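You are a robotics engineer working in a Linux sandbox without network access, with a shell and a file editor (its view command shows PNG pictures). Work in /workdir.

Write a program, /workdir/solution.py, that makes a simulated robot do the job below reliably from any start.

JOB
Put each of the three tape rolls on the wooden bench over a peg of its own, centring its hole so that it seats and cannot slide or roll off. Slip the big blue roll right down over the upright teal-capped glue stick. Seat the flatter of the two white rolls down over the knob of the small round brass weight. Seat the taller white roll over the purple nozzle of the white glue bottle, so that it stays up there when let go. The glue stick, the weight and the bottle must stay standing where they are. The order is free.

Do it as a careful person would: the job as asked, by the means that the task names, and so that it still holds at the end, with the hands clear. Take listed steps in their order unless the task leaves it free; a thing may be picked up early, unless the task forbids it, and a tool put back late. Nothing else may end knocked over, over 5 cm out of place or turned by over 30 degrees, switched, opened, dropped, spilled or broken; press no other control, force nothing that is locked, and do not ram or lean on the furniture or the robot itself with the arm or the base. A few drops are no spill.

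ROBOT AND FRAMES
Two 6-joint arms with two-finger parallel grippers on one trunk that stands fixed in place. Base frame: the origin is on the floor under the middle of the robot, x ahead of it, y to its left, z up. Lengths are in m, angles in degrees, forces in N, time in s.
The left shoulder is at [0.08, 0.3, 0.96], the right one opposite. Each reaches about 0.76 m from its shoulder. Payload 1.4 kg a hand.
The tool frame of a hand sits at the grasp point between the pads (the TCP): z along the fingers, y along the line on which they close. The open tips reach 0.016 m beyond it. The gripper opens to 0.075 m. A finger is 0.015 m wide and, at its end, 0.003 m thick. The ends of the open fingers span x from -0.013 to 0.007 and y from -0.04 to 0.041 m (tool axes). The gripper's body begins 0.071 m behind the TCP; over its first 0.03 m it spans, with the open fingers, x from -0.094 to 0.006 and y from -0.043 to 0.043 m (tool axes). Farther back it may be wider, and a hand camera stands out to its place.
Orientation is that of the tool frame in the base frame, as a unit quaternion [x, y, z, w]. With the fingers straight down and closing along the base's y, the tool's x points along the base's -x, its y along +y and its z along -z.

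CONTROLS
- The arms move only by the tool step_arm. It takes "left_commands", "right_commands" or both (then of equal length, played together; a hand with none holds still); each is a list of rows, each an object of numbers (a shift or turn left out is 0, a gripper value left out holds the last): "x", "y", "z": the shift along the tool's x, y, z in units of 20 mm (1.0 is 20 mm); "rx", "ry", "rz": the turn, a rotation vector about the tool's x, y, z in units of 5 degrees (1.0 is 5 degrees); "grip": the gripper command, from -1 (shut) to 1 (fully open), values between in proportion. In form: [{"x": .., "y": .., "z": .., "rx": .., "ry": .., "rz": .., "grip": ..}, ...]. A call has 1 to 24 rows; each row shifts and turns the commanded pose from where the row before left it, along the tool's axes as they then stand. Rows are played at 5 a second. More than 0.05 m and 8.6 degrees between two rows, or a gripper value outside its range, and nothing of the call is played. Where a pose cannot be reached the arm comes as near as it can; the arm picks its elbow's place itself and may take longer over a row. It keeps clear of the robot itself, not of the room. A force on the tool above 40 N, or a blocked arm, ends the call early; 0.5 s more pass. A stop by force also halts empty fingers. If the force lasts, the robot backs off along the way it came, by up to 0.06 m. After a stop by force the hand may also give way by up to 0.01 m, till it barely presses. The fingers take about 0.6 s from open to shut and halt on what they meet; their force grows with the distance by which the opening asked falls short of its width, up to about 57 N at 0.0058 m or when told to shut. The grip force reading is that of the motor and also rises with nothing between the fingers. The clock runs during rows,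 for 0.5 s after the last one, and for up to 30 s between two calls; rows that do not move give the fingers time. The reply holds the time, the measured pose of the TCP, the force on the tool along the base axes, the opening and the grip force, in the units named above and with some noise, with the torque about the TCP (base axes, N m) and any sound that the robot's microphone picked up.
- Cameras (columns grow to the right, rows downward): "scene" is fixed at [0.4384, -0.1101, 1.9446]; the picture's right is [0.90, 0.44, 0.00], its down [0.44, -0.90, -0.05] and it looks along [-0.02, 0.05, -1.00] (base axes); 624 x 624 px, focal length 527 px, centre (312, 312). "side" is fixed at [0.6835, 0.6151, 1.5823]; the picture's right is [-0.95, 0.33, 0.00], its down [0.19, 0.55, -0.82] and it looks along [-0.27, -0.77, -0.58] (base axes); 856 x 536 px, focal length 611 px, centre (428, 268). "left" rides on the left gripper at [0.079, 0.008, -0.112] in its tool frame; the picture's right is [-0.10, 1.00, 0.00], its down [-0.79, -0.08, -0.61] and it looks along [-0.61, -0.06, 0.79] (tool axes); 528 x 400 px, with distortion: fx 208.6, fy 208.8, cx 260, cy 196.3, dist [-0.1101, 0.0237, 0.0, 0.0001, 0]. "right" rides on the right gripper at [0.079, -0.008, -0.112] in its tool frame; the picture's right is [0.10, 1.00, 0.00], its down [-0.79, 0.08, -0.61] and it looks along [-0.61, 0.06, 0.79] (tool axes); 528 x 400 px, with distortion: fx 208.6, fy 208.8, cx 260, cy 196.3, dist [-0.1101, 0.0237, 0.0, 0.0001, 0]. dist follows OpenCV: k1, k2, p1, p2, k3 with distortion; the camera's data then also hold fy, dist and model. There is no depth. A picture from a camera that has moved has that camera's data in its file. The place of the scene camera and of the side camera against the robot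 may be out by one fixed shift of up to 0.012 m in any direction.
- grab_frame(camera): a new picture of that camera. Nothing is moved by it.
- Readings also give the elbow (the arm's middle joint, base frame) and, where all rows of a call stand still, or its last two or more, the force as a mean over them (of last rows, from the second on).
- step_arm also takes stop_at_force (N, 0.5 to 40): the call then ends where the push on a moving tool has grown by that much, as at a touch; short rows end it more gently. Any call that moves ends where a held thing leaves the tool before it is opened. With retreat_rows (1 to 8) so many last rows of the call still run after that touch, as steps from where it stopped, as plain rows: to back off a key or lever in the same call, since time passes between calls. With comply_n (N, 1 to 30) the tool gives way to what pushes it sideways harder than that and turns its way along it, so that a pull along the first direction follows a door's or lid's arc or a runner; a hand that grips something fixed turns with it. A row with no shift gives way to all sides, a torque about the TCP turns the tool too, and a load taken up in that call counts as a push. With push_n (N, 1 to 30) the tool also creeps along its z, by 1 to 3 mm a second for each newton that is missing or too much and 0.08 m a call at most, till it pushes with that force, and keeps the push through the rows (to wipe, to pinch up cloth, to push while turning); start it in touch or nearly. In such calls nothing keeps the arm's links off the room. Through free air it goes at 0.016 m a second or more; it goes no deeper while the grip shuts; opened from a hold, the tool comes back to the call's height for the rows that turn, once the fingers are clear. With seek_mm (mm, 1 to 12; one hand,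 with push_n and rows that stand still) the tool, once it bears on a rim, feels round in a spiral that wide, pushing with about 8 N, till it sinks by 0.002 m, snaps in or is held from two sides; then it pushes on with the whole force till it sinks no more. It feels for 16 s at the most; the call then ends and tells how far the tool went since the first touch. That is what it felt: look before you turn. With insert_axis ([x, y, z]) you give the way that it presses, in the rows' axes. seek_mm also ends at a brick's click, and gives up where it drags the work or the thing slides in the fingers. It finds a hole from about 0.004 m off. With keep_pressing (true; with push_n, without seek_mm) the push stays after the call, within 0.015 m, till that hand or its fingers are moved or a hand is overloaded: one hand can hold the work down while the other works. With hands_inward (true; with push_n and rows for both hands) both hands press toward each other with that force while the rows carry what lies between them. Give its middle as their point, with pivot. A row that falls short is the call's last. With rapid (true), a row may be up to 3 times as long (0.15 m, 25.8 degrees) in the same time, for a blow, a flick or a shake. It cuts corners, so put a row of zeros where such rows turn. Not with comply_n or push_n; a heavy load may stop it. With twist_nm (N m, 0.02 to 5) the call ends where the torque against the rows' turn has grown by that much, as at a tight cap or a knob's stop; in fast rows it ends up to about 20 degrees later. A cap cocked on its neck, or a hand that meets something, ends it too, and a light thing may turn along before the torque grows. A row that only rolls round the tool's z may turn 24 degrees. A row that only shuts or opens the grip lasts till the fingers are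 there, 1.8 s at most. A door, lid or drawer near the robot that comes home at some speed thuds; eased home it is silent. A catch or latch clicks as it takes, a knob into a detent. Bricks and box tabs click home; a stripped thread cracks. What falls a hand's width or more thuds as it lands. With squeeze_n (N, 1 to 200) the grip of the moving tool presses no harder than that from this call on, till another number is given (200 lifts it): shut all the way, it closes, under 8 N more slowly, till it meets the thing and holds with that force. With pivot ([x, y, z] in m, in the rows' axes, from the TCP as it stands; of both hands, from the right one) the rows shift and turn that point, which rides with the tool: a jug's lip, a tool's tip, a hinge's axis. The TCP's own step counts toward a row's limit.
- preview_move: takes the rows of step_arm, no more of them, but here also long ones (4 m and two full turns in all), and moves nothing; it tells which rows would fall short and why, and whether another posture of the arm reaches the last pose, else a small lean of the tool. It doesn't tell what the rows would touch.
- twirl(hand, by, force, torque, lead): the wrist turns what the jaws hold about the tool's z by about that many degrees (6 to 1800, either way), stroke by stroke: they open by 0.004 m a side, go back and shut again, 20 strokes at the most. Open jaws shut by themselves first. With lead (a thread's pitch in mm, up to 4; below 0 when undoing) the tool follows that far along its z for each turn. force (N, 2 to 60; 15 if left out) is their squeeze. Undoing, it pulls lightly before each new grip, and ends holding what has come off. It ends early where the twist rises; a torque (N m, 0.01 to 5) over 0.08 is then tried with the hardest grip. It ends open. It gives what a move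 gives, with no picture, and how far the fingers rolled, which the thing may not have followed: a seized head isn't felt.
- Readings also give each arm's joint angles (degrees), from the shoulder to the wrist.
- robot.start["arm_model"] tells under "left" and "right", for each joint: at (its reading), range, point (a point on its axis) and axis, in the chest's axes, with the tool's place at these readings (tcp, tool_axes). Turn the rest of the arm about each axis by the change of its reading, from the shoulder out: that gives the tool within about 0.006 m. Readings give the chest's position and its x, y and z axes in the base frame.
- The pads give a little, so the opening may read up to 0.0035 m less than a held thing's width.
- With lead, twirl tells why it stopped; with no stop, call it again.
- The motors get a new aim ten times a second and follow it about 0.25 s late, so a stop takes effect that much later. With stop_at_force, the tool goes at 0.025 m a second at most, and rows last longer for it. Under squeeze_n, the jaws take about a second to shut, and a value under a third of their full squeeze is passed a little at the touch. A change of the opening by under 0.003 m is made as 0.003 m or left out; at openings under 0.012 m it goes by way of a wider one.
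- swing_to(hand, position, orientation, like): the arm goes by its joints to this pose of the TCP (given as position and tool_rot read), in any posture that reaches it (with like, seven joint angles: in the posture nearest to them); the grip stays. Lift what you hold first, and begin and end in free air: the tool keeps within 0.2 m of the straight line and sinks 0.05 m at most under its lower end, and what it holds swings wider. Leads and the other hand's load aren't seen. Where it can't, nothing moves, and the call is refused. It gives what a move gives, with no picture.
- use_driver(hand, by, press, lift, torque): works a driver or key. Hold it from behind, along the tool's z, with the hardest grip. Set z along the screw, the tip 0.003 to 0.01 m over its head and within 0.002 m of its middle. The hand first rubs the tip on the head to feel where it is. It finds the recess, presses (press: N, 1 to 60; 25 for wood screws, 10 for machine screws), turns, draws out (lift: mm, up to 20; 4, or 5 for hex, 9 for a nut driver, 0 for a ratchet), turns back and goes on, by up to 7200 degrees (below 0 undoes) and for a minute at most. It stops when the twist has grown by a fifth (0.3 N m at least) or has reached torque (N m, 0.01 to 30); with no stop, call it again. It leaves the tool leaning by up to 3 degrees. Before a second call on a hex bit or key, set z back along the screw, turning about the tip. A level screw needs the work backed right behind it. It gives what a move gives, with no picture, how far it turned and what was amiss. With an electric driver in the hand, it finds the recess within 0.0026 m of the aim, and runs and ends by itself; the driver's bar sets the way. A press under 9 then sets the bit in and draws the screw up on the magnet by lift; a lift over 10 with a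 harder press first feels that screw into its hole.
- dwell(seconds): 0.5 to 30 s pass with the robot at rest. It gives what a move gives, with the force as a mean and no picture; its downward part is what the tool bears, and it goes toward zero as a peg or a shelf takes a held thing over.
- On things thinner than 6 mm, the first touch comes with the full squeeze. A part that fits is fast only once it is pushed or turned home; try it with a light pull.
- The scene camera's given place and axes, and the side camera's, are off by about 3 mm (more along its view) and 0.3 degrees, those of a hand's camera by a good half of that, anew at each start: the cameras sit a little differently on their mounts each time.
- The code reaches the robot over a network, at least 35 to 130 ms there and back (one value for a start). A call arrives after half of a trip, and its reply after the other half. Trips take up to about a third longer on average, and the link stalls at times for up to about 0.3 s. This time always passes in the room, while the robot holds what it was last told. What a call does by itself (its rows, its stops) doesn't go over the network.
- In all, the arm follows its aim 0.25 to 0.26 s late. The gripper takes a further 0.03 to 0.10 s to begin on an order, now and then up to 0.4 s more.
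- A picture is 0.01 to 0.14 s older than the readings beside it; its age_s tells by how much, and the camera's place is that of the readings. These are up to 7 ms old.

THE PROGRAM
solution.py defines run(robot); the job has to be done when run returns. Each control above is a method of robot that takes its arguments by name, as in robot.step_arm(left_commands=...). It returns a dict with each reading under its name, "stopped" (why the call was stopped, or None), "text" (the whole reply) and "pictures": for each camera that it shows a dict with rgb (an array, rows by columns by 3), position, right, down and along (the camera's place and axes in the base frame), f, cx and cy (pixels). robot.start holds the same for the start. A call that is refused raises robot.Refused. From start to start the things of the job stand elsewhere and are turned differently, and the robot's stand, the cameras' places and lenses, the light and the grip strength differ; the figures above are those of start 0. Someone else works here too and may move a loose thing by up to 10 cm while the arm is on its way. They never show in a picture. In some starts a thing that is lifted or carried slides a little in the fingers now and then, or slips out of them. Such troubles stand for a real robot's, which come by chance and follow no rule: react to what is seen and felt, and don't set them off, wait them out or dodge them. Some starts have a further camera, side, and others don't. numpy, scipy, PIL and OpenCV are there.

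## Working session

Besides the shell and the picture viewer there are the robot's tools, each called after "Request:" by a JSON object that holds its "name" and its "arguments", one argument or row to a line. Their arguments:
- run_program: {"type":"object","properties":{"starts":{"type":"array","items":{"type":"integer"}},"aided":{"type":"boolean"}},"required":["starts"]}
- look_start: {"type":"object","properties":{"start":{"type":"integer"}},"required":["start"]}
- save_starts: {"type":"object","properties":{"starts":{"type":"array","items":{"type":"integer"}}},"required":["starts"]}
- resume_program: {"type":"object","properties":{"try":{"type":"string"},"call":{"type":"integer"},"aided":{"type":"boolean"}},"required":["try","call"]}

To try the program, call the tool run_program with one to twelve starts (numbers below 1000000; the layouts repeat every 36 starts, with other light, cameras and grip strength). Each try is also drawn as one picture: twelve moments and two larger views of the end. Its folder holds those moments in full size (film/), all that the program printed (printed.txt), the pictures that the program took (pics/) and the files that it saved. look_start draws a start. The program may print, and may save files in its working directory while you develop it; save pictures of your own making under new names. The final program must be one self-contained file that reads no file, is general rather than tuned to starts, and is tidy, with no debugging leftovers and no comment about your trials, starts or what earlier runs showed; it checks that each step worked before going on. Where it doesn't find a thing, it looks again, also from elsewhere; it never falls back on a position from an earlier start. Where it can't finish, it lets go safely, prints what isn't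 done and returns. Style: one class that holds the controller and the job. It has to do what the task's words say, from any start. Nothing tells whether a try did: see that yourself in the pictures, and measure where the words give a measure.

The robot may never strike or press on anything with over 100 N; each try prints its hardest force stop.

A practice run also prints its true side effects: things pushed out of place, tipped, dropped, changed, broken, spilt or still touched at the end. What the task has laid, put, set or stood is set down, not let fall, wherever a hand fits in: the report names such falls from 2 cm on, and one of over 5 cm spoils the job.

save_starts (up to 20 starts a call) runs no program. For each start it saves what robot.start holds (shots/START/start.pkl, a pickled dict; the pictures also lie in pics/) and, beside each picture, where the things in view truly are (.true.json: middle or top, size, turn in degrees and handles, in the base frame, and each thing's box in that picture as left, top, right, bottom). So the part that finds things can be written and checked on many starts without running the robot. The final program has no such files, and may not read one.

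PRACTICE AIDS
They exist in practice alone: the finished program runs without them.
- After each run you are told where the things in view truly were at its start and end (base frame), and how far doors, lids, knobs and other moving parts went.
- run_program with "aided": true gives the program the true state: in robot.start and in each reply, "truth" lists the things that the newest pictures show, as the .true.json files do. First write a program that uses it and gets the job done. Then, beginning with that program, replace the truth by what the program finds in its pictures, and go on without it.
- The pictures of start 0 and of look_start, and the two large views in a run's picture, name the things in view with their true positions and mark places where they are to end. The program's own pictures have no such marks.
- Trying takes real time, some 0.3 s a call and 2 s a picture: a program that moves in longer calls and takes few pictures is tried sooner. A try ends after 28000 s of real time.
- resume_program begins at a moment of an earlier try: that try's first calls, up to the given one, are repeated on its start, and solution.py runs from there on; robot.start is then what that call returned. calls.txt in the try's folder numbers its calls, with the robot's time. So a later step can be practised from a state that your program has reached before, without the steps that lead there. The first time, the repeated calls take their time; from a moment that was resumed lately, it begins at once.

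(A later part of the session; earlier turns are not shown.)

Request:
{"name": "run_program", "arguments": {
  "starts": [224,368,440,476,512,548,75,76,77,78,79,81],
  "aided": true
}}

```text
start 224: the program ran to its end; ended at 212 s after 100 calls; force stops 0; side effects: none; picture: runs/024_start224/film.png
truly, at the start (base frame, m): masking tape middle [0.686, 0.238, 0.892], turned 136.0 degrees; glue stick middle [0.729, 0.054, 0.928], turned -180.0 degrees; narrow tape roll middle [0.552, -0.097, 0.886], turned -107.0 degrees; brass paper weight middle [0.743, -0.013, 0.902], turned 108.0 degrees; medium tape roll middle [0.542, -0.259, 0.892], turned 36.0 degrees; glue bottle middle [0.758, -0.222, 0.967], turned 125.0 degrees; light pad middle [0.71, 0.51, 0.888], turned -90.0 degrees; right press bench drawer middle [0.708, 0.133, 0.741], slid to 0.0 (shut 0.0, open 0.385); light pad key middle [0.62, 0.662, 0.897], slid to -0.0 (shut 0.0, open 0.002)
truly, at the end (base frame, m): masking tape middle [0.714, 0.07, 0.892], turned 132.0 degrees; glue stick middle [0.729, 0.054, 0.928], turned -180.0 degrees; narrow tape roll middle [0.744, -0.013, 0.907], turned -106.0 degrees; brass paper weight middle [0.743, -0.013, 0.902], turned 108.0 degrees; medium tape roll middle [0.758, -0.222, 1.042], turned 57.0 degrees; glue bottle middle [0.758, -0.222, 0.967], turned 124.0 degrees
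truly, parts that move: right press bench drawer slides from 0 (shut) to 385 (open) mm: 0 at the start, 0 to 0 on the way, 0 at the end; light pad key slides from 0 (shut) to 2 (open) mm: -0 at the start, -0 to -0 on the way, -0 at the end; screw press platen slides from 0 (shut) to 60 (open) mm: 0 at the start, 0 to 0 on the way, 0 at the end; screw press bar turns from 0 (shut) to 200 (open) degrees: 0 at the start, 0 to 0 on the way, 0 at the end
calls 100 pics 36 t 212.2 real 315

start 368: the program ran to its end; ended at 211 s after 100 calls; force stops 0; side effects: none; picture: runs/024_start368/film.png
truly, at the start (base frame, m): masking tape middle [0.686, 0.238, 0.892], turned 136.0 degrees; glue stick middle [0.729, 0.054, 0.928], turned -180.0 degrees; narrow tape roll middle [0.552, -0.097, 0.886], turned -107.0 degrees; brass paper weight middle [0.743, -0.013, 0.902], turned 108.0 degrees; medium tape roll middle [0.542, -0.259, 0.892], turned 36.0 degrees; glue bottle middle [0.758, -0.222, 0.967], turned 125.0 degrees; light pad middle [0.71, 0.51, 0.888], turned -90.0 degrees; right press bench drawer middle [0.708, 0.133, 0.741], slid to 0.0 (shut 0.0, open 0.385); light pad key middle [0.62, 0.662, 0.897], slid to -0.0 (shut 0.0, open 0.002)
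truly, at the end (base frame, m): masking tape middle [0.709, 0.072, 0.892], turned 134.0 degrees; glue stick middle [0.725, 0.058, 0.928], turned -176.0 degrees; narrow tape roll middle [0.744, -0.013, 0.907], turned -107.0 degrees; brass paper weight middle [0.743, -0.013, 0.902], turned 108.0 degrees; medium tape roll middle [0.758, -0.222, 1.042], turned 58.0 degrees; glue bottle middle [0.758, -0.222, 0.967], turned 124.0 degrees
truly, parts that move: right press bench drawer slides from 0 (shut) to 385 (open) mm: 0 at the start, 0 to 0 on the way, 0 at the end; light pad key slides from 0 (shut) to 2 (open) mm: -0 at the start, -0 to -0 on the way, -0 at the end; screw press platen slides from 0 (shut) to 60 (open) mm: 0 at the start, 0 to 0 on the way, 0 at the end; screw press bar turns from 0 (shut) to 200 (open) degrees: 0 at the start, 0 to 0 on the way, 0 at the end
calls 100 pics 34 t 211.0 real 307

start 440: the program ran to its end; ended at 257 s after 114 calls; force stops 0; side effects: none; picture: runs/024_start440/film.png
truly, at the start (base frame, m): masking tape middle [0.686, 0.238, 0.892], turned 136.0 degrees; glue stick middle [0.729, 0.054, 0.928], turned -180.0 degrees; narrow tape roll middle [0.552, -0.097, 0.886], turned -107.0 degrees; brass paper weight middle [0.743, -0.013, 0.902], turned 108.0 degrees; medium tape roll middle [0.542, -0.259, 0.892], turned 36.0 degrees; glue bottle middle [0.758, -0.222, 0.967], turned 125.0 degrees; light pad middle [0.71, 0.51, 0.888], turned -90.0 degrees; right press bench drawer middle [0.708, 0.133, 0.741], slid to 0.0 (shut 0.0, open 0.385); light pad key middle [0.62, 0.662, 0.897], slid to -0.0 (shut 0.0, open 0.002)
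truly, at the end (base frame, m): masking tape middle [0.709, 0.07, 0.892], turned 134.0 degrees; glue stick middle [0.729, 0.054, 0.928], turned -180.0 degrees; narrow tape roll middle [0.743, -0.013, 0.907], turned -106.0 degrees; brass paper weight middle [0.743, -0.013, 0.902], turned 108.0 degrees; medium tape roll middle [0.757, -0.221, 1.042], turned 57.0 degrees; glue bottle middle [0.758, -0.222, 0.967], turned 125.0 degrees
truly, parts that move: right press bench drawer slides from 0 (shut) to 385 (open) mm: 0 at the start, 0 to 0 on the way, 0 at the end; light pad key slides from 0 (shut) to 2 (open) mm: -0 at the start, -0 to -0 on the way, -0 at the end; screw press platen slides from 0 (shut) to 60 (open) mm: 0 at the start, 0 to 0 on the way, 0 at the end; screw press bar turns from 0 (shut) to 200 (open) degrees: 0 at the start, 0 to 0 on the way, 0 at the end
Setback: the blue roll has left the fingers.
  at call 48 pick
calls 114 pics 38 t 256.8 real 374

start 476: the program ran to its end; ended at 236 s after 121 calls; force stops 0; side effects: none; picture: runs/024_start476/film.png
truly, at the start (base frame, m): masking tape middle [0.686, 0.238, 0.892], turned 136.0 degrees; glue stick middle [0.729, 0.054, 0.928], turned -180.0 degrees; narrow tape roll middle [0.552, -0.097, 0.886], turned -107.0 degrees; brass paper weight middle [0.743, -0.013, 0.902], turned 108.0 degrees; medium tape roll middle [0.542, -0.259, 0.892], turned 36.0 degrees; glue bottle middle [0.758, -0.222, 0.967], turned 125.0 degrees; light pad middle [0.71, 0.51, 0.888], turned -90.0 degrees; right press bench drawer middle [0.708, 0.133, 0.741], slid to 0.0 (shut 0.0, open 0.385); light pad key middle [0.62, 0.662, 0.897], slid to -0.0 (shut 0.0, open 0.002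)
truly, at the end (base frame, m): masking tape middle [0.71, 0.066, 0.892], turned 129.0 degrees; glue stick middle [0.725, 0.057, 0.928], turned -178.0 degrees; narrow tape roll middle [0.744, -0.012, 0.907], turned -106.0 degrees; brass paper weight middle [0.744, -0.013, 0.902], turned 108.0 degrees; medium tape roll middle [0.758, -0.222, 1.042], turned 58.0 degrees; glue bottle middle [0.758, -0.222, 0.967], turned 125.0 degrees
truly, parts that move: right press bench drawer slides from 0 (shut) to 385 (open) mm: 0 at the start, 0 to 0 on the way, 0 at the end; light pad key slides from 0 (shut) to 2 (open) mm: -0 at the start, -0 to -0 on the way, -0 at the end; screw press platen slides from 0 (shut) to 60 (open) mm: 0 at the start, 0 to 0 on the way, 0 at the end; screw press bar turns from 0 (shut) to 200 (open) degrees: 0 at the start, 0 to 0 on the way, 0 at the end
calls 121 pics 43 t 236.3 real 341

start 512: the program ran to its end; ended at 268 s after 126 calls; force stops 0; side effects: none; picture: runs/024_start512/film.png
truly, at the start (base frame, m): masking tape middle [0.686, 0.238, 0.892], turned 136.0 degrees; glue stick middle [0.729, 0.054, 0.928], turned -180.0 degrees; narrow tape roll middle [0.552, -0.097, 0.886], turned -107.0 degrees; brass paper weight middle [0.743, -0.013, 0.902], turned 108.0 degrees; medium tape roll middle [0.542, -0.259, 0.892], turned 36.0 degrees; glue bottle middle [0.758, -0.222, 0.967], turned 125.0 degrees; light pad middle [0.71, 0.51, 0.888], turned -90.0 degrees; right press bench drawer middle [0.708, 0.133, 0.741], slid to 0.0 (shut 0.0, open 0.385); light pad key middle [0.62, 0.662, 0.897], slid to -0.0 (shut 0.0, open 0.002)
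truly, at the end (base frame, m): masking tape middle [0.711, 0.065, 0.892], turned -147.0 degrees; glue stick middle [0.729, 0.054, 0.928], turned -180.0 degrees; narrow tape roll middle [0.744, -0.013, 0.907], turned -107.0 degrees; brass paper weight middle [0.743, -0.013, 0.902], turned 108.0 degrees; medium tape roll middle [0.757, -0.22, 1.042], turned 58.0 degrees; glue bottle middle [0.758, -0.222, 0.967], turned 124.0 degrees
truly, parts that move: right press bench drawer slides from 0 (shut) to 385 (open) mm: 0 at the start, 0 to 0 on the way, 0 at the end; light pad key slides from 0 (shut) to 2 (open) mm: -0 at the start, -0 to -0 on the way, -0 at the end; screw press platen slides from 0 (shut) to 60 (open) mm: 0 at the start, 0 to 0 on the way, 0 at the end; screw press bar turns from 0 (shut) to 200 (open) degrees: 0 at the start, 0 to 0 on the way, 0 at the end
Setback: the blue roll has left the fingers.
  at call 59 seat
calls 126 pics 41 t 268.1 real 382

start 548: the program ran to its end; ended at 351 s after 162 calls; force stops 0; side effects: glue stick tipped; glue stick was pushed out of place; picture: runs/024_start548/film.png
truly, at the start (base frame, m): masking tape middle [0.686, 0.238, 0.892], turned 136.0 degrees; glue stick middle [0.729, 0.054, 0.928], turned -180.0 degrees; narrow tape roll middle [0.552, -0.097, 0.886], turned -107.0 degrees; brass paper weight middle [0.743, -0.013, 0.902], turned 108.0 degrees; medium tape roll middle [0.542, -0.259, 0.892], turned 36.0 degrees; glue bottle middle [0.758, -0.222, 0.967], turned 125.0 degrees; light pad middle [0.71, 0.51, 0.888], turned -90.0 degrees; right press bench drawer middle [0.708, 0.133, 0.741], slid to 0.0 (shut 0.0, open 0.385); light pad key middle [0.62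, 0.662, 0.897], slid to -0.0 (shut 0.0, open 0.002)
truly, at the end (base frame, m): masking tape middle [0.713, 0.069, 0.907], turned 130.0 degrees; glue stick middle [0.728, 0.061, 0.892], turned 68.0 degrees; narrow tape roll middle [0.744, -0.013, 0.907], turned -107.0 degrees; brass paper weight middle [0.743, -0.013, 0.902], turned 108.0 degrees; medium tape roll middle [0.757, -0.221, 1.042], turned 58.0 degrees; glue bottle middle [0.758, -0.222, 0.967], turned 125.0 degrees
truly, parts that move: right press bench drawer slides from 0 (shut) to 385 (open) mm: 0 at the start, 0 to 0 on the way, 0 at the end; light pad key slides from 0 (shut) to 2 (open) mm: -0 at the start, -0 to -0 on the way, -0 at the end; screw press platen slides from 0 (shut) to 60 (open) mm: 0 at the start, 0 to 0 on the way, 0 at the end; screw press bar turns from 0 (shut) to 200 (open) degrees: 0 at the start, 0 to 0 on the way, 0 at the end
Not done: the blue roll is not on the glue stick.
calls 162 pics 61 t 351.3 real 455

start 75: the program ran to its end; ended at 275 s after 145 calls; force stops 0; side effects: none; picture: runs/024_start75/film.png
truly, at the start (base frame, m): masking tape middle [0.507, 0.066, 0.892], turned -65.0 degrees; glue stick middle [0.623, -0.053, 0.928], turned 76.0 degrees; narrow tape roll middle [0.417, -0.116, 0.886], turned -8.0 degrees; brass paper weight middle [0.678, -0.137, 0.902], turned 133.0 degrees; medium tape roll middle [0.529, -0.27, 0.892], turned -42.0 degrees; glue bottle middle [0.503, -0.138, 0.967], turned -113.0 degrees; light pad middle [0.61, 0.46, 0.888], turned -90.0 degrees; light pad key middle [0.52, 0.612, 0.897], slid to -0.0 (shut 0.0, open 0.002); right press bench drawer middle [0.608, 0.083, 0.741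], slid to 0.0 (shut 0.0, open 0.385)
truly, at the end (base frame, m): masking tape middle [0.623, -0.047, 0.892], turned -80.0 degrees; glue stick middle [0.623, -0.053, 0.928], turned 76.0 degrees; narrow tape roll middle [0.679, -0.136, 0.907], turned -13.0 degrees; brass paper weight middle [0.678, -0.136, 0.902], turned 133.0 degrees; medium tape roll middle [0.504, -0.137, 1.042], turned -26.0 degrees; glue bottle middle [0.503, -0.138, 0.967], turned -113.0 degrees; light pad middle [0.61, 0.46, 0.888], turned -90.0 degrees; light pad key middle [0.52, 0.612, 0.897], slid to -0.0 (shut 0.0, open 0.002)
truly, parts that move: light pad key slides from 0 (shut) to 2 (open) mm: -0 at the start, -0 to -0 on the way, -0 at the end; right press bench drawer slides from 0 (shut) to 385 (open) mm: 0 at the start, 0 to 0 on the way, 0 at the end; screw press platen slides from 0 (shut) to 60 (open) mm: 0 at the start, 0 to 0 on the way, 0 at the end; screw press bar turns from 0 (shut) to 200 (open) degrees: 0 at the start, 0 to 0 on the way, 0 at the end
calls 145 pics 38 t 274.2 real 357

start 76: the program ran to its end; ended at 203 s after 102 calls; force stops 0; side effects: none; picture: runs/024_start76/film.png
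truly, at the start (base frame, m): masking tape middle [0.601, 0.214, 0.892], turned 174.0 degrees; glue stick middle [0.512, 0.085, 0.928], turned -43.0 degrees; narrow tape roll middle [0.467, -0.041, 0.886], turned 60.0 degrees; brass paper weight middle [0.59, 0.099, 0.902], turned 58.0 degrees; medium tape roll middle [0.458, -0.283, 0.892], turned 30.0 degrees; glue bottle middle [0.562, -0.146, 0.967], turned -149.0 degrees; light pad middle [0.61, 0.51, 0.888], turned -90.0 degrees; right press bench drawer middle [0.608, 0.133, 0.741], slid to 0.0 (shut 0.0, open 0.385); light pad key middle [0.52, 0.662, 0.897], slid to -0.0 (shut 0.0, open 0.002)
truly, at the end (base frame, m): masking tape middle [0.502, 0.084, 0.892], turned 145.0 degrees; glue stick middle [0.512, 0.085, 0.928], turned -43.0 degrees; narrow tape roll middle [0.589, 0.1, 0.907], turned 99.0 degrees; brass paper weight middle [0.59, 0.099, 0.902], turned 57.0 degrees; medium tape roll middle [0.562, -0.147, 1.042], turned 45.0 degrees; glue bottle middle [0.562, -0.146, 0.967], turned -149.0 degrees; light pad middle [0.61, 0.51, 0.888], turned -90.0 degrees
truly, parts that move: right press bench drawer slides from 0 (shut) to 385 (open) mm: 0 at the start, 0 to 0 on the way, 0 at the end; light pad key slides from 0 (shut) to 2 (open) mm: -0 at the start, -0 to -0 on the way, -0 at the end; screw press platen slides from 0 (shut) to 60 (open) mm: 0 at the start, 0 to 0 on the way, 0 at the end; screw press bar turns from 0 (shut) to 200 (open) degrees: 0 at the start, 0 to 0 on the way, 0 at the end
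calls 102 pics 35 t 203.0 real 291

start 77: the program ran to its end; ended at 208 s after 106 calls; force stops 0; side effects: none; picture: runs/024_start77/film.png
truly, at the start (base frame, m): masking tape middle [0.547, 0.221, 0.892], turned -162.0 degrees; glue stick middle [0.65, 0.07, 0.928], turned 71.0 degrees; narrow tape roll middle [0.534, 0.043, 0.886], turned 154.0 degrees; brass paper weight middle [0.599, -0.046, 0.902], turned 81.0 degrees; medium tape roll middle [0.574, -0.13, 0.892], turned 15.0 degrees; glue bottle middle [0.589, -0.266, 0.967], turned 70.0 degrees; light pad middle [0.71, 0.51, 0.888], turned -90.0 degrees; right press bench drawer middle [0.708, 0.133, 0.741], slid to 0.0 (shut 0.0, open 0.385); light pad key middle [0.62, 0.662, 0.897], slid to -0.0 (shut 0.0, open 0.002)
truly, at the end (base frame, m): masking tape middle [0.651, 0.076, 0.892], turned -164.0 degrees; glue stick middle [0.65, 0.07, 0.928], turned 71.0 degrees; narrow tape roll middle [0.598, -0.046, 0.907], turned 143.0 degrees; brass paper weight middle [0.599, -0.046, 0.902], turned 81.0 degrees; medium tape roll middle [0.589, -0.264, 1.042], turned -3.0 degrees; glue bottle middle [0.589, -0.266, 0.967], turned 70.0 degrees
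truly, parts that move: right press bench drawer slides from 0 (shut) to 385 (open) mm: 0 at the start, 0 to 0 on the way, 0 at the end; light pad key slides from 0 (shut) to 2 (open) mm: -0 at the start, -0 to -0 on the way, -0 at the end; screw press platen slides from 0 (shut) to 60 (open) mm: 0 at the start, 0 to 0 on the way, 0 at the end; screw press bar turns from 0 (shut) to 200 (open) degrees: 0 at the start, 0 to 0 on the way, 0 at the end
calls 106 pics 37 t 207.8 real 297

start 78: the program ran to its end; ended at 196 s after 100 calls; force stops 0; side effects: none; picture: runs/024_start78/film.png
truly, at the start (base frame, m): masking tape middle [0.462, 0.076, 0.892], turned 55.0 degrees; glue stick middle [0.645, -0.026, 0.928], turned 3.0 degrees; narrow tape roll middle [0.49, -0.06, 0.886], turned -84.0 degrees; brass paper weight middle [0.616, -0.102, 0.902], turned 1.0 degrees; medium tape roll middle [0.506, -0.172, 0.892], turned -27.0 degrees; glue bottle middle [0.545, -0.323, 0.967], turned 68.0 degrees; light pad middle [0.61, 0.46, 0.888], turned -90.0 degrees; light pad key middle [0.52, 0.612, 0.897], slid to -0.0 (shut 0.0, open 0.002); right press bench drawer middle [0.608, 0.083, 0.741], slid to 0.0 (shut 0.0, open 0.385)
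truly, at the end (base frame, m): masking tape middle [0.638, -0.019, 0.892], turned 49.0 degrees; glue stick middle [0.645, -0.026, 0.928], turned 3.0 degrees; narrow tape roll middle [0.615, -0.102, 0.907], turned -94.0 degrees; brass paper weight middle [0.616, -0.102, 0.902], turned 1.0 degrees; medium tape roll middle [0.545, -0.323, 1.042], turned -44.0 degrees; glue bottle middle [0.545, -0.323, 0.967], turned 68.0 degrees; light pad middle [0.61, 0.46, 0.888], turned -90.0 degrees; light pad key middle [0.52, 0.612, 0.897], slid to -0.0 (shut 0.0, open 0.002)
truly, parts that move: light pad key slides from 0 (shut) to 2 (open) mm: -0 at the start, -0 to -0 on the way, -0 at the end; right press bench drawer slides from 0 (shut) to 385 (open) mm: 0 at the start, 0 to 0 on the way, 0 at the end; screw press platen slides from 0 (shut) to 60 (open) mm: 0 at the start, 0 to 0 on the way, 0 at the end; screw press bar turns from 0 (shut) to 200 (open) degrees: 0 at the start, 0 to 0 on the way, 0 at the end
calls 100 pics 35 t 196.1 real 282

start 79: the program ran to its end; ended at 207 s after 104 calls; force stops 0; side effects: none; picture: runs/024_start79/film.png
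truly, at the start (base frame, m): masking tape middle [0.478, 0.219, 0.892], turned -54.0 degrees; glue stick middle [0.528, 0.035, 0.928], turned 61.0 degrees; narrow tape roll middle [0.499, -0.033, 0.886], turned -40.0 degrees; brass paper weight middle [0.646, -0.15, 0.902], turned -130.0 degrees; medium tape roll middle [0.408, -0.113, 0.892], turned 140.0 degrees; glue bottle middle [0.645, -0.252, 0.967], turned 26.0 degrees; light pad middle [0.61, 0.51, 0.888], turned -90.0 degrees; right press bench drawer middle [0.608, 0.133, 0.741], slid to 0.0 (shut 0.0, open 0.385); light pad key middle [0.52, 0.662, 0.897], slid to -0.0 (shut 0.0, open 0.002)
truly, at the end (base frame, m): masking tape middle [0.525, 0.031, 0.892], turned -69.0 degrees; glue stick middle [0.528, 0.035, 0.928], turned 61.0 degrees; narrow tape roll middle [0.647, -0.149, 0.907], turned -67.0 degrees; brass paper weight middle [0.646, -0.15, 0.902], turned -130.0 degrees; medium tape roll middle [0.648, -0.251, 1.042], turned 116.0 degrees; glue bottle middle [0.645, -0.252, 0.967], turned 26.0 degrees; light pad middle [0.61, 0.51, 0.888], turned -90.0 degrees
truly, parts that move: right press bench drawer slides from 0 (shut) to 385 (open) mm: 0 at the start, 0 to 0 on the way, 0 at the end; light pad key slides from 0 (shut) to 2 (open) mm: -0 at the start, -0 to -0 on the way, -0 at the end; screw press platen slides from 0 (shut) to 60 (open) mm: 0 at the start, 0 to 0 on the way, 0 at the end; screw press bar turns from 0 (shut) to 200 (open) degrees: 0 at the start, 0 to 0 on the way, 0 at the end
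calls 104 pics 34 t 206.7 real 291

start 81: the program ran to its end; ended at 251 s after 119 calls; force stops 0; side effects: none; picture: runs/024_start81/film.png
truly, at the start (base frame, m): masking tape middle [0.501, 0.121, 0.892], turned 109.0 degrees; glue stick middle [0.627, 0.06, 0.928], turned -100.0 degrees; narrow tape roll middle [0.507, -0.013, 0.886], turned -32.0 degrees; brass paper weight middle [0.646, -0.091, 0.902], turned -5.0 degrees; medium tape roll middle [0.607, -0.184, 0.892], turned 79.0 degrees; glue bottle middle [0.643, -0.28, 0.967], turned 26.0 degrees; light pad middle [0.61, 0.51, 0.888], turned -90.0 degrees; right press bench drawer middle [0.608, 0.133, 0.741], slid to 0.0 (shut 0.0, open 0.385); light pad key middle [0.52, 0.662, 0.897], slid to -0.0 (shut 0.0, open 0.002)
truly, at the end (base frame, m): masking tape middle [0.622, 0.056, 0.892], turned 107.0 degrees; glue stick middle [0.627, 0.06, 0.928], turned -100.0 degrees; narrow tape roll middle [0.646, -0.091, 0.907], turned -49.0 degrees; brass paper weight middle [0.646, -0.091, 0.902], turned -5.0 degrees; medium tape roll middle [0.644, -0.28, 1.042], turned 80.0 degrees; glue bottle middle [0.643, -0.28, 0.967], turned 26.0 degrees; light pad middle [0.61, 0.51, 0.888], turned -90.0 degrees
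truly, parts that move: right press bench drawer slides from 0 (shut) to 385 (open) mm: 0 at the start, 0 to 0 on the way, 0 at the end; light pad key slides from 0 (shut) to 2 (open) mm: -0 at the start, -0 to -0 on the way, -0 at the end; screw press platen slides from 0 (shut) to 60 (open) mm: 0 at the start, 0 to 0 on the way, 0 at the end; screw press bar turns from 0 (shut) to 200 (open) degrees: 0 at the start, 0 to 0 on the way, 0 at the end
Setback: the blue roll has left the fingers.
  at call 22 seat
calls 119 pics 40 t 250.7 real 334
```

```bash
cd /workdir && ls && wc -l src/*.py && cat src/a_head.py
```

```text
build.py
cache
dev
mont.py
pics
reach.py
runs
shots
solution.py
src
src_v1
src_v2
src_v3
src_v4
start0
tab.py
v
  235 src/a_head.py
  357 src/b_vision.py
  159 src/c_arm.py
  835 src/d_job.py
 1586 total
"""Puts three tape rolls over their pegs: a glue stick, a brass weight and a glue bottle.

Rolls and pegs are round, so each is found by fitting the outline of its profile to a picture.
One Kalman filter holds their places together with the errors of the arms and the cameras.
A roll is gripped with the hand pitched forward as far as the reach to its peg asks, and is
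lowered in short steps while the hand's camera watches both the roll and the peg.
"""
from functools import lru_cache, partial
from itertools import cycle, permutations, product
from types import SimpleNamespace as Record

import cv2
import numpy as np
from scipy.spatial.transform import Rotation

MM = 0.001
DEG = np.pi / 180
AHEAD, LEFT, UP = np.eye(3)
BENCH = 0.88
ARMS = ("left", "right")
PEG_OF = {"blue roll": "glue stick", "flat roll": "weight", "tall roll": "bottle"}
TWIN = {"flat roll": "tall roll", "tall roll": "flat roll"}
WHITES = set(TWIN)
THINGS = ("blue roll", "weight", "glue stick", "bottle", "tall roll", "flat roll")

SHARP, SMOOTH, FAINT = 1, 0, -1
SIDE, TOP = 0, 1


def in_metres(**lengths):
    return Record(**{name: length * MM for name, length in lengths.items()})


def round_shape(colour, roughness, profile, paint, columns, body=None):
    """A solid of revolution, given in mm as (radius, height) pairs and true to its roughness.

    profile: its section, with how each corner shows. paint: circles that bear its colour.
    columns: cylinders that enclose it. body: section of a part that only hides other things.
    """
    profile = np.array(profile, float) * [MM, MM, 1]
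    solids = [profile] + ([np.array(body) * MM] if body else [])
    return Record(colour=colour, profile=profile, solids=solids, columns=np.array(columns) * MM,
                  paint=np.array(paint) * [MM, MM, 1], radius=profile[:, 0].max(),
                  height=profile[:, 1].max(), roughness=roughness * MM)


SHAPES = {
    "blue roll": round_shape(
        "blue", 1.2,
        [(38, 0, SHARP), (55.9, 0, SHARP), (55.9, 24.8, SHARP), (41.1, 24.9, SHARP),
         (38, 24.9, SHARP), (38, 0, SHARP)],
        paint=[(48, 25, TOP), (56, 12, SIDE)], columns=[(56, 25)]),
    "flat roll": round_shape(
        "white", 0.7,
        [(12.5, 0, FAINT), (25.9, 0, SHARP), (26, 11.7, SHARP), (13.8, 11.8, SHARP),
         (12.5, 11.8, FAINT), (12.5, 0, FAINT)],
        paint=[(20, 12, TOP), (26, 6, SIDE)], columns=[(26, 12.5)]),
    "tall roll": round_shape(
        "white", 0.7,
        [(12.4, 0, FAINT), (24.4, 0, SHARP), (24.7, 24.3, SHARP), (13, 24.4, SHARP),
         (12.4, 24.4, FAINT), (12.4, 0, FAINT)],
        paint=[(19, 24.6, TOP), (25, 7, SIDE), (25, 18, SIDE)], columns=[(25, 25)]),
    "weight": round_shape(
        "brass", 0.4,
        [(0, 0, SMOOTH), (24.4, 0, SMOOTH), (24.4, 1.6, SMOOTH), (24.6, 17.8, SMOOTH),
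         (23.8, 18.9, SMOOTH), (6.4, 22.4, SMOOTH), (6, 31.9, SMOOTH), (11.5, 36.9, SMOOTH),
         (11.9, 40.2, SMOOTH), (11.2, 42.2, SMOOTH), (10, 43.1, SMOOTH), (0, 44, SMOOTH)],
        paint=[(17, 20.5, TOP), (6, 43.7, TOP), (24.6, 10, SIDE), (11.9, 39, SIDE)],
        columns=[(25, 21), (12, 44)]),
    "glue stick": round_shape(
        "teal", 0.4,
        [(0, 0, SMOOTH), (12, 0, SMOOTH), (12.6, 11.8, SMOOTH), (12.1, 14.2, SMOOTH),
         (12.2, 59.1, SHARP), (12.4, 94.1, SMOOTH), (10.7, 96, SMOOTH), (9.2, 96.6, SMOOTH),
         (0, 96.8, SMOOTH)],
        paint=[(7, 97, TOP), (12.4, 68, SIDE), (12.5, 85, SIDE)], columns=[(12.5, 97)]),
    "bottle": round_shape(
        "purple", 0.4,
        [(0, 133, SMOOTH), (14.4, 132.9, SHARP), (14.3, 147.7, SMOOTH), (7.3, 150.4, SMOOTH),
         (3.3, 174.5, SMOOTH), (0, 175, SMOOTH)],
        paint=[(9, 150, TOP), (14.5, 140, SIDE), (5.6, 162, SIDE)],
        columns=[(33, 110), (24, 125), (15, 150), (7, 175)],
        body=[(0, 0), (32, 0), (32, 103), (13, 128), (13, 132), (0, 132)]),
}

# The screw press as boxes about its middle: half depth, half width, height.
PRESS = np.array([(112, 175, 24), (103, 140, 100), (28, 172, 245), (20, 152, 360)]) * MM
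PRESS_TO_BENCH_EDGE = 0.455

# A finger in the tool frame: z, its two edges along x, and its thickness there.
FINGER = np.array([(16, -4, 6, 3), (5, -15, 7, 5), (-7, -26, 8, 7.5), (-21, -38, 9, 11.5),
                   (-38, -52, 10, 17), (-54, -95, 11, 22), (-66, -95, 12, 22)]) * MM
# The corners of a fingertip's outline, as the hand's camera sees it.
FINGERTIP = np.array([(-26.4, 0.9, -7.1), (-15.1, 0.2, 4.9), (-4.7, 0.3, 16.2), (5.5, 0.4, 16.2),
                      (5.7, 2.8, 16.5), (6, 4.8, 4.9), (4.9, 7.6, -7.2)]) * MM
FULL_OPENING = 0.075
PAD = np.array([1, 0, 10]) * MM
LOWER_TIP = np.array([6, 0, 16]) * MM
SQUEEZE = 25

# How each roll is handled, in mm. width: what the fingers close on; tip: height of their tips
# over its underside; approach, release: the openings; seat: its height on the peg; top: how far
# the peg stands out over that; hover: the height over the seat from which it comes down;
# ledge: the radius that it rests on; play: its room round the peg; pivot: the height in its
# hole about which it is leant.
HANDLING = {
    "blue roll": in_metres(width=19, tip=5, approach=42, release=27,
                           seat=0, top=97, hover=128, ledge=56, play=25, pivot=12),
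    "flat roll": in_metres(width=51, tip=2, approach=70, release=66,
                           seat=21, top=23.5, hover=44, ledge=13, play=0.6, pivot=0),
    "tall roll": in_metres(width=48, tip=5, approach=70, release=66,
                           seat=150, top=25, hover=46, ledge=14, play=5, pivot=0),
}
# Where the pads may pinch a roll: beyond its axis, beside it (the blue one by its wall), and
# higher than usual.
PINCHES = {"blue roll": np.array([(6, 45.5, 0), (6, -45.5, 0)]) * MM,
           "flat roll": np.array([(0, 0, 0), (-5.5, 0, 4)]) * MM,
           "tall roll": np.zeros((1, 3))}
ENTRY_LEAN = {"blue roll": 0, "flat roll": 7 * DEG, "tall roll": 0}
LEAN_PER_HEIGHT = 0.13 * DEG / MM
COST_LIMIT = 200
SURE = 0.6

SHOULDER = {"left": np.array([0.06, 0.3, 0.96]), "right": np.array([0.06, -0.3, 0.96])}
JOINT_AXES = (UP, LEFT, LEFT, LEFT, AHEAD, UP)
LINKS = np.array([(20, 0, 0), (0, 0, 264), (0, 0, 252.24), (0, 0, 74), (0, 0, 0),
                  (44, 0, 166.3)]) * MM
JOINT_LIMITS = np.array([(-140, 140), (-86, 116), (9, 159), (-72, 99), (-86, 86),
                         (-116, 116)]) * DEG
JOINT_SLACK = np.array([0.22, 0.78, 0.55, 0.42, 0.28, 0.22]) * DEG
LEAST_STEP = np.array([0.05, 0.05, 0.07, 0.1, 0.2, 0.4]) * DEG

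# What the filter estimates, with the standard deviations that it starts from.
CAMERA_ERRORS = {"shift": [8 * MM] * 3, "turn": [0.3 * DEG] * 3}
ARM_ERRORS = {"shift": np.array([1.5, 1.5, 2.8]) * MM, "turn": [0.25 * DEG] * 3,
              "base": [10 * MM] * 3, "joints": np.array([0.7, 0.9, 0.9, 3.5, 2.5, 2.5]) * DEG,
              "sag": np.array([0, 2, 2, 4, 0, 0]) * DEG,
              "wobble": np.array([0.1, 0.1, 0.2, 0.2, 0.15, 0.15]) * DEG, "drift": [0.5 * MM] * 3}


# ---------------------------------------------------------------- geometry

def norm(v):
    return np.linalg.norm(v, axis=-1)


def unit(v):
    return v / np.maximum(norm(v), 1e-12)[..., None]


def turn(vector):
    matrices = Rotation.from_rotvec(np.reshape(vector, (-1, 3))).as_matrix()
    return matrices.reshape(*np.shape(vector), 3)


def turn_about(axis, angles):
    return turn(np.multiply.outer(angles, axis))


def turn_of(matrix):
    return Rotation.from_matrix(matrix).as_rotvec()


def tilt_to(axis):
    """The shortest rotation that takes the vertical to this axis."""
    return turn(unit(np.cross(UP, axis)) * tilt_of(axis))


def tilt_of(axis):
    return np.arccos(np.clip(axis[2], -1, 1))


def pose(position=(0, 0, 0), rotation=np.eye(3)):
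    shape = np.broadcast_shapes(np.shape(position)[:-1], np.shape(rotation)[:-2])
    frames = np.tile(np.eye(4), (*shape, 1, 1))
    frames[..., :3, :3], frames[..., :3, 3] = rotation, position
    return frames


def swivel(axis, angles):
    return pose(rotation=turn_about(axis, angles))


def transform(frames, points):
    return points @ np.swapaxes(frames[..., :3, :3], -1, -2) + frames[..., None, :3, 3]


def straight_path(start, end, stride):
    """Poses from start to end, at most a stride apart and closer together near the ends."""
    shift, twist = (end - start)[:3, 3], turn_of(end[:3, :3] @ start[:3, :3].T)
    count = int(1.5 * max(norm(shift) / stride, norm(twist) / (5 * DEG))) + 1
    share = np.arange(1, count + 1)[:, None] / count
    share = share * share * (3 - 2 * share)
    return pose(start[:3, 3] + share * shift, turn(share * twist) @ start[:3, :3])


def circle(radius, height, count):
    a = np.linspace(0, 2 * np.pi, count, endpoint=False)
    return np.stack([radius * np.cos(a), radius * np.sin(a), np.full(count, height)], 1)


def cone(tilt, count):
    return circle(np.sin(tilt), np.cos(tilt), count)


def grid(*axes):
    return np.stack(np.meshgrid(*axes, indexing="ij"), -1).reshape(-1, len(axes))


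def placed(name, foot, axis=UP):
    """A thing at a pose: the middle of its underside and the direction of its axis."""
    return Record(name=name, shape=SHAPES[name], foot=np.array(foot, float), axis=np.array(axis))


def hides(thing, eye, points):
    """Which of the points the thing hides from the eye."""
    frame = tilt_to(thing.axis)
    start = (points - thing.foot) @ frame
    ray = unit(eye - points) @ frame
    hit = np.zeros(len(points), bool)
    for solid in thing.shape.solids:
        r0, z0 = solid[:-1, 0], solid[:-1, 1]
        dr, dz = np.diff(solid[:, 0]), np.diff(solid[:, 1])
        dz = np.where(np.abs(dz) < 1e-5, 1e-5, dz)
        radius, slope = r0 + dr / dz * (start[:, 2:] - z0), dr / dz * ray[:, 2:]
        a = (ray[:, :2] ** 2).sum(1)[:, None] - slope ** 2
        b = (ray[:, :2] * start[:, :2]).sum(1)[:, None] - radius * slope
        root = b * b - a * ((start[:, :2] ** 2).sum(1)[:, None] - radius ** 2)
        for sign in (-1, 1):
            t = (sign * np.sqrt(np.maximum(root, 0)) - b) / np.where(a == 0, 1e-12, a)
            share = (start[:, 2:] + t * ray[:, 2:] - z0) / dz
            hit |= ((root > 0) & (t > 0.6 * MM) & (t < norm(eye - points)[:, None])
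                    & (share >= 0) & (share <= 1)).any(1)
    return hit
```

```bash
cd /workdir && cat src/c_arm.py
```

```text
# ---------------------------------------------------------------- arms

def link_frames(arm, joints):
    """The frame at the end of each link; the last is the tool's."""
    frames = [pose(SHOULDER[arm])]
    for i, (axis, link) in enumerate(zip(JOINT_AXES, LINKS)):
        frames.append(frames[-1] @ swivel(axis, joints[..., i]) @ pose(link))
    return np.stack(frames[1:])


def solve_joints(arm, tool):
    """The joint angles for a tool pose, elbow up. Out of reach, it stops at its limit."""
    wrist = tool[..., :3, 3] - tool[..., :3, :3] @ LINKS[5] - SHOULDER[arm]
    yaw = np.arctan2(wrist[..., 1], wrist[..., 0])
    local = turn_about(UP, -yaw) @ tool[..., :3, :3]
    slope = np.arctan2(local[..., 0, 2], local[..., 2, 2]) % (2 * np.pi)
    offset, upper, fore, last = norm(LINKS[:4])
    out = norm(wrist[..., :2]) - offset - last * np.sin(slope)
    up = wrist[..., 2] - last * np.cos(slope)
    cosine = (out ** 2 + up ** 2 - upper ** 2 - fore ** 2) / (2 * upper * fore)
    elbow = np.arccos(np.clip(cosine, -1, np.cos(JOINT_LIMITS[2, 0])))
    shoulder = np.arctan2(out, up) - np.arctan2(fore * np.sin(elbow), upper + fore * np.cos(elbow))
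    return np.stack([yaw, shoulder, elbow, slope - shoulder - elbow,
                     -np.arcsin(np.clip(local[..., 1, 2], -1, 1)),
                     np.arctan2(local[..., 1, 0], local[..., 1, 1])], -1)


def joint_margins(joints):
    return np.minimum(joints - JOINT_LIMITS[:, 0], JOINT_LIMITS[:, 1] - joints)


def overhangs(arm, joints):
    """How far out the tool is from each joint: the joints sag in proportion."""
    ends = link_frames(arm, joints)[..., :2, 3]
    return np.moveaxis(norm(np.roll(ends, 1, axis=0) - ends[-1]), 0, -1)


def hand_parts(opening, mount):
    """The hand as a list of convex parts in the tool frame, each as points with a radius."""
    finger = np.array([(x, opening / 2 + y, z)
                       for z, far, near, thickness in np.r_[FINGER, (FINGER[1:] + FINGER[:-1]) / 2]
                       for x in np.linspace(far, near, int((near - far) / 0.014) + 2)
                       for y in (0, thickness)])
    body = grid(np.linspace(-94, 6, 8), np.linspace(-43, 43, 7), [-71, -88]) * MM
    rails = grid(np.linspace(-94, -20, 6), np.linspace(-36, 36, 6), [-58, -71]) * MM
    motor = np.linspace((-44, 0, -110), (-44, 0, -170), 4) * MM
    bracket = np.linspace(mount[:3, 3] - 20 * MM * mount[:3, 2], motor[1], 9)
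    camera = transform(mount, grid([-16, 0, 16], [-11.5, 11.5], [-27, -12, 3]) * MM)
    return [(finger, 0), (finger * [1, -1, 1], 0), (np.r_[body, rails], 0), (motor, 0.034),
            (bracket, 0.013), (camera, 0)]


def arm_parts(frames, opening, mount):
    """The whole arm as such parts, given the frames of its links."""
    upper = np.linspace(-LINKS[1], 0, 7)
    fore = np.linspace(-LINKS[2] - 0.04 * AHEAD, 0, 7)
    wrist = np.array([(0, 0, -74), (0, 0, -37), (0, 0, 0), (-60, 0, 0), (-55, 0, -50)]) * MM
    links = [(1, upper, 0.045), (2, fore, 0.045), (3, wrist, 0.04)]
    links += [(5, points, radius) for points, radius in hand_parts(opening, mount)]
    return [(transform(frames[i], points), radius) for i, points, radius in links]


def rim_points(name):
    shape = SHAPES[name]
    return np.r_[circle(shape.radius, 0, 24), circle(shape.radius, shape.height, 24)]


def block_distance(side, top):
    """The signed distance to the nearest of some blocks, from those to their sides and tops."""
    outside = np.sqrt(np.maximum(side, 0) ** 2 + np.maximum(top, 0) ** 2)
    return (outside + np.minimum(np.maximum(side, top), 0)).min(0)


def before_bench(press, points):
    return (press[:3, 3] - points) @ press[:3, 0] - PRESS_TO_BENCH_EDGE


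def press_distance(press, points):
    u, v, w = ((points - press[:3, 3]) @ press[:3, :3]).T
    depth, width, height = PRESS.T[..., None]
    return block_distance(np.maximum(np.abs(u) - depth, np.abs(v) - width), w - height)


def thing_distance(thing, points):
    x, y, z = (points - thing.foot).T
    radius, height = thing.shape.columns.T[..., None]
    height = height + radius * norm(thing.axis[:2])
    return block_distance(np.sqrt(x * x + y * y) - radius, z - height)


def clearances(parts, things, press):
    """The gap of each part to the bench, to the press and to each thing: [..., part, obstacle].

    Wide gaps are only roughly measured.
    """
    obstacles = [partial(press_distance, press)] + [partial(thing_distance, t) for t in things]
    table = []
    for points, radius in parts:
        clouds = points.reshape(-1, *points.shape[-2:])
        spans = norm(clouds[0] - clouds[0, :, None]).max(1)
        gaps = [np.maximum(clouds[..., 2] - BENCH, before_bench(press, clouds)).min(1)]
        for distance in obstacles:
            gap = distance(clouds[:, spans.argmin()]) - spans.min()
            near = gap - radius < 0.03
            gap[near] = distance(clouds[near].reshape(-1, 3)).reshape(-1, len(spans)).min(1)
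            gaps.append(gap)
        table.append(np.stack(gaps, -1).reshape(*points.shape[:-2], -1) - radius)
    return np.stack(table, -2)


def crowding(gaps):
    """A cost that grows as parts come near to obstacles."""
    costs = 6 * np.exp(-np.maximum(gaps, 0) / (4 * MM)) - 25 * np.minimum(gaps, 0) / MM
    return costs.sum((-1, -2))


def grasps_of(roll, pitches, pinch):
    """Tool poses in the roll's frame, with the fingers pitched forward from straight down."""
    handling, frames = HANDLING[roll], swivel(LEFT, np.pi - pitches)
    tip = frames[:, 2, :3] @ (LOWER_TIP - PAD)
    pads = np.outer(handling.tip - tip, UP) + pinch
    return pose(pads) @ frames @ pose(-PAD)


def straight_down():
    return pose(np.outer([0, 0.015, 0.035, 0.06], UP))


def leaning(roll, heights, leans):
    """Poses of a roll at these heights, leant back by these angles."""
    shifts = np.multiply.outer(HANDLING[roll].pivot * np.sin(leans), AHEAD)
    return pose(np.multiply.outer(heights, UP) + shifts, turn_about(LEFT, -leans))


def descent(roll, heights, lowest):
    """The roll's poses at these heights over its seat, if it is to be let go at the lowest.

    Higher up it leans back, which keeps it in reach. A close fit goes on near side first, and
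    is nearly level by the time it is let go.
    """
    entering = np.clip(heights / (HANDLING[roll].top - 5 * MM), 0, 1) - lowest / 0.028
    return leaning(roll, heights, LEAN_PER_HEIGHT * heights + ENTRY_LEAN[roll] * entering)


def slanted(roll, radius, leans):
    """Poses of a roll that leans back by these angles and rests on its edge at this radius."""
    return leaning(roll, radius * np.abs(np.sin(leans)), leans)


def cover(view, parts, margin):
    """Marks the pixels that these parts of the robot may take up."""
    for points, radius in parts:
        depth = (points - view.eye) @ view.axes[:, 2]
        ahead = depth > radius + 0.02
        if ahead.any():
            hull = cv2.convexHull(np.int32(np.rint(project(view, points[ahead]))))
            width = 2 * (radius + margin) * view.focal[0] / depth[ahead].mean()
            cv2.fillConvexPoly(view.covered, hull, 1)
            cv2.polylines(view.covered, [hull], True, 1, int(width) + 1)
```

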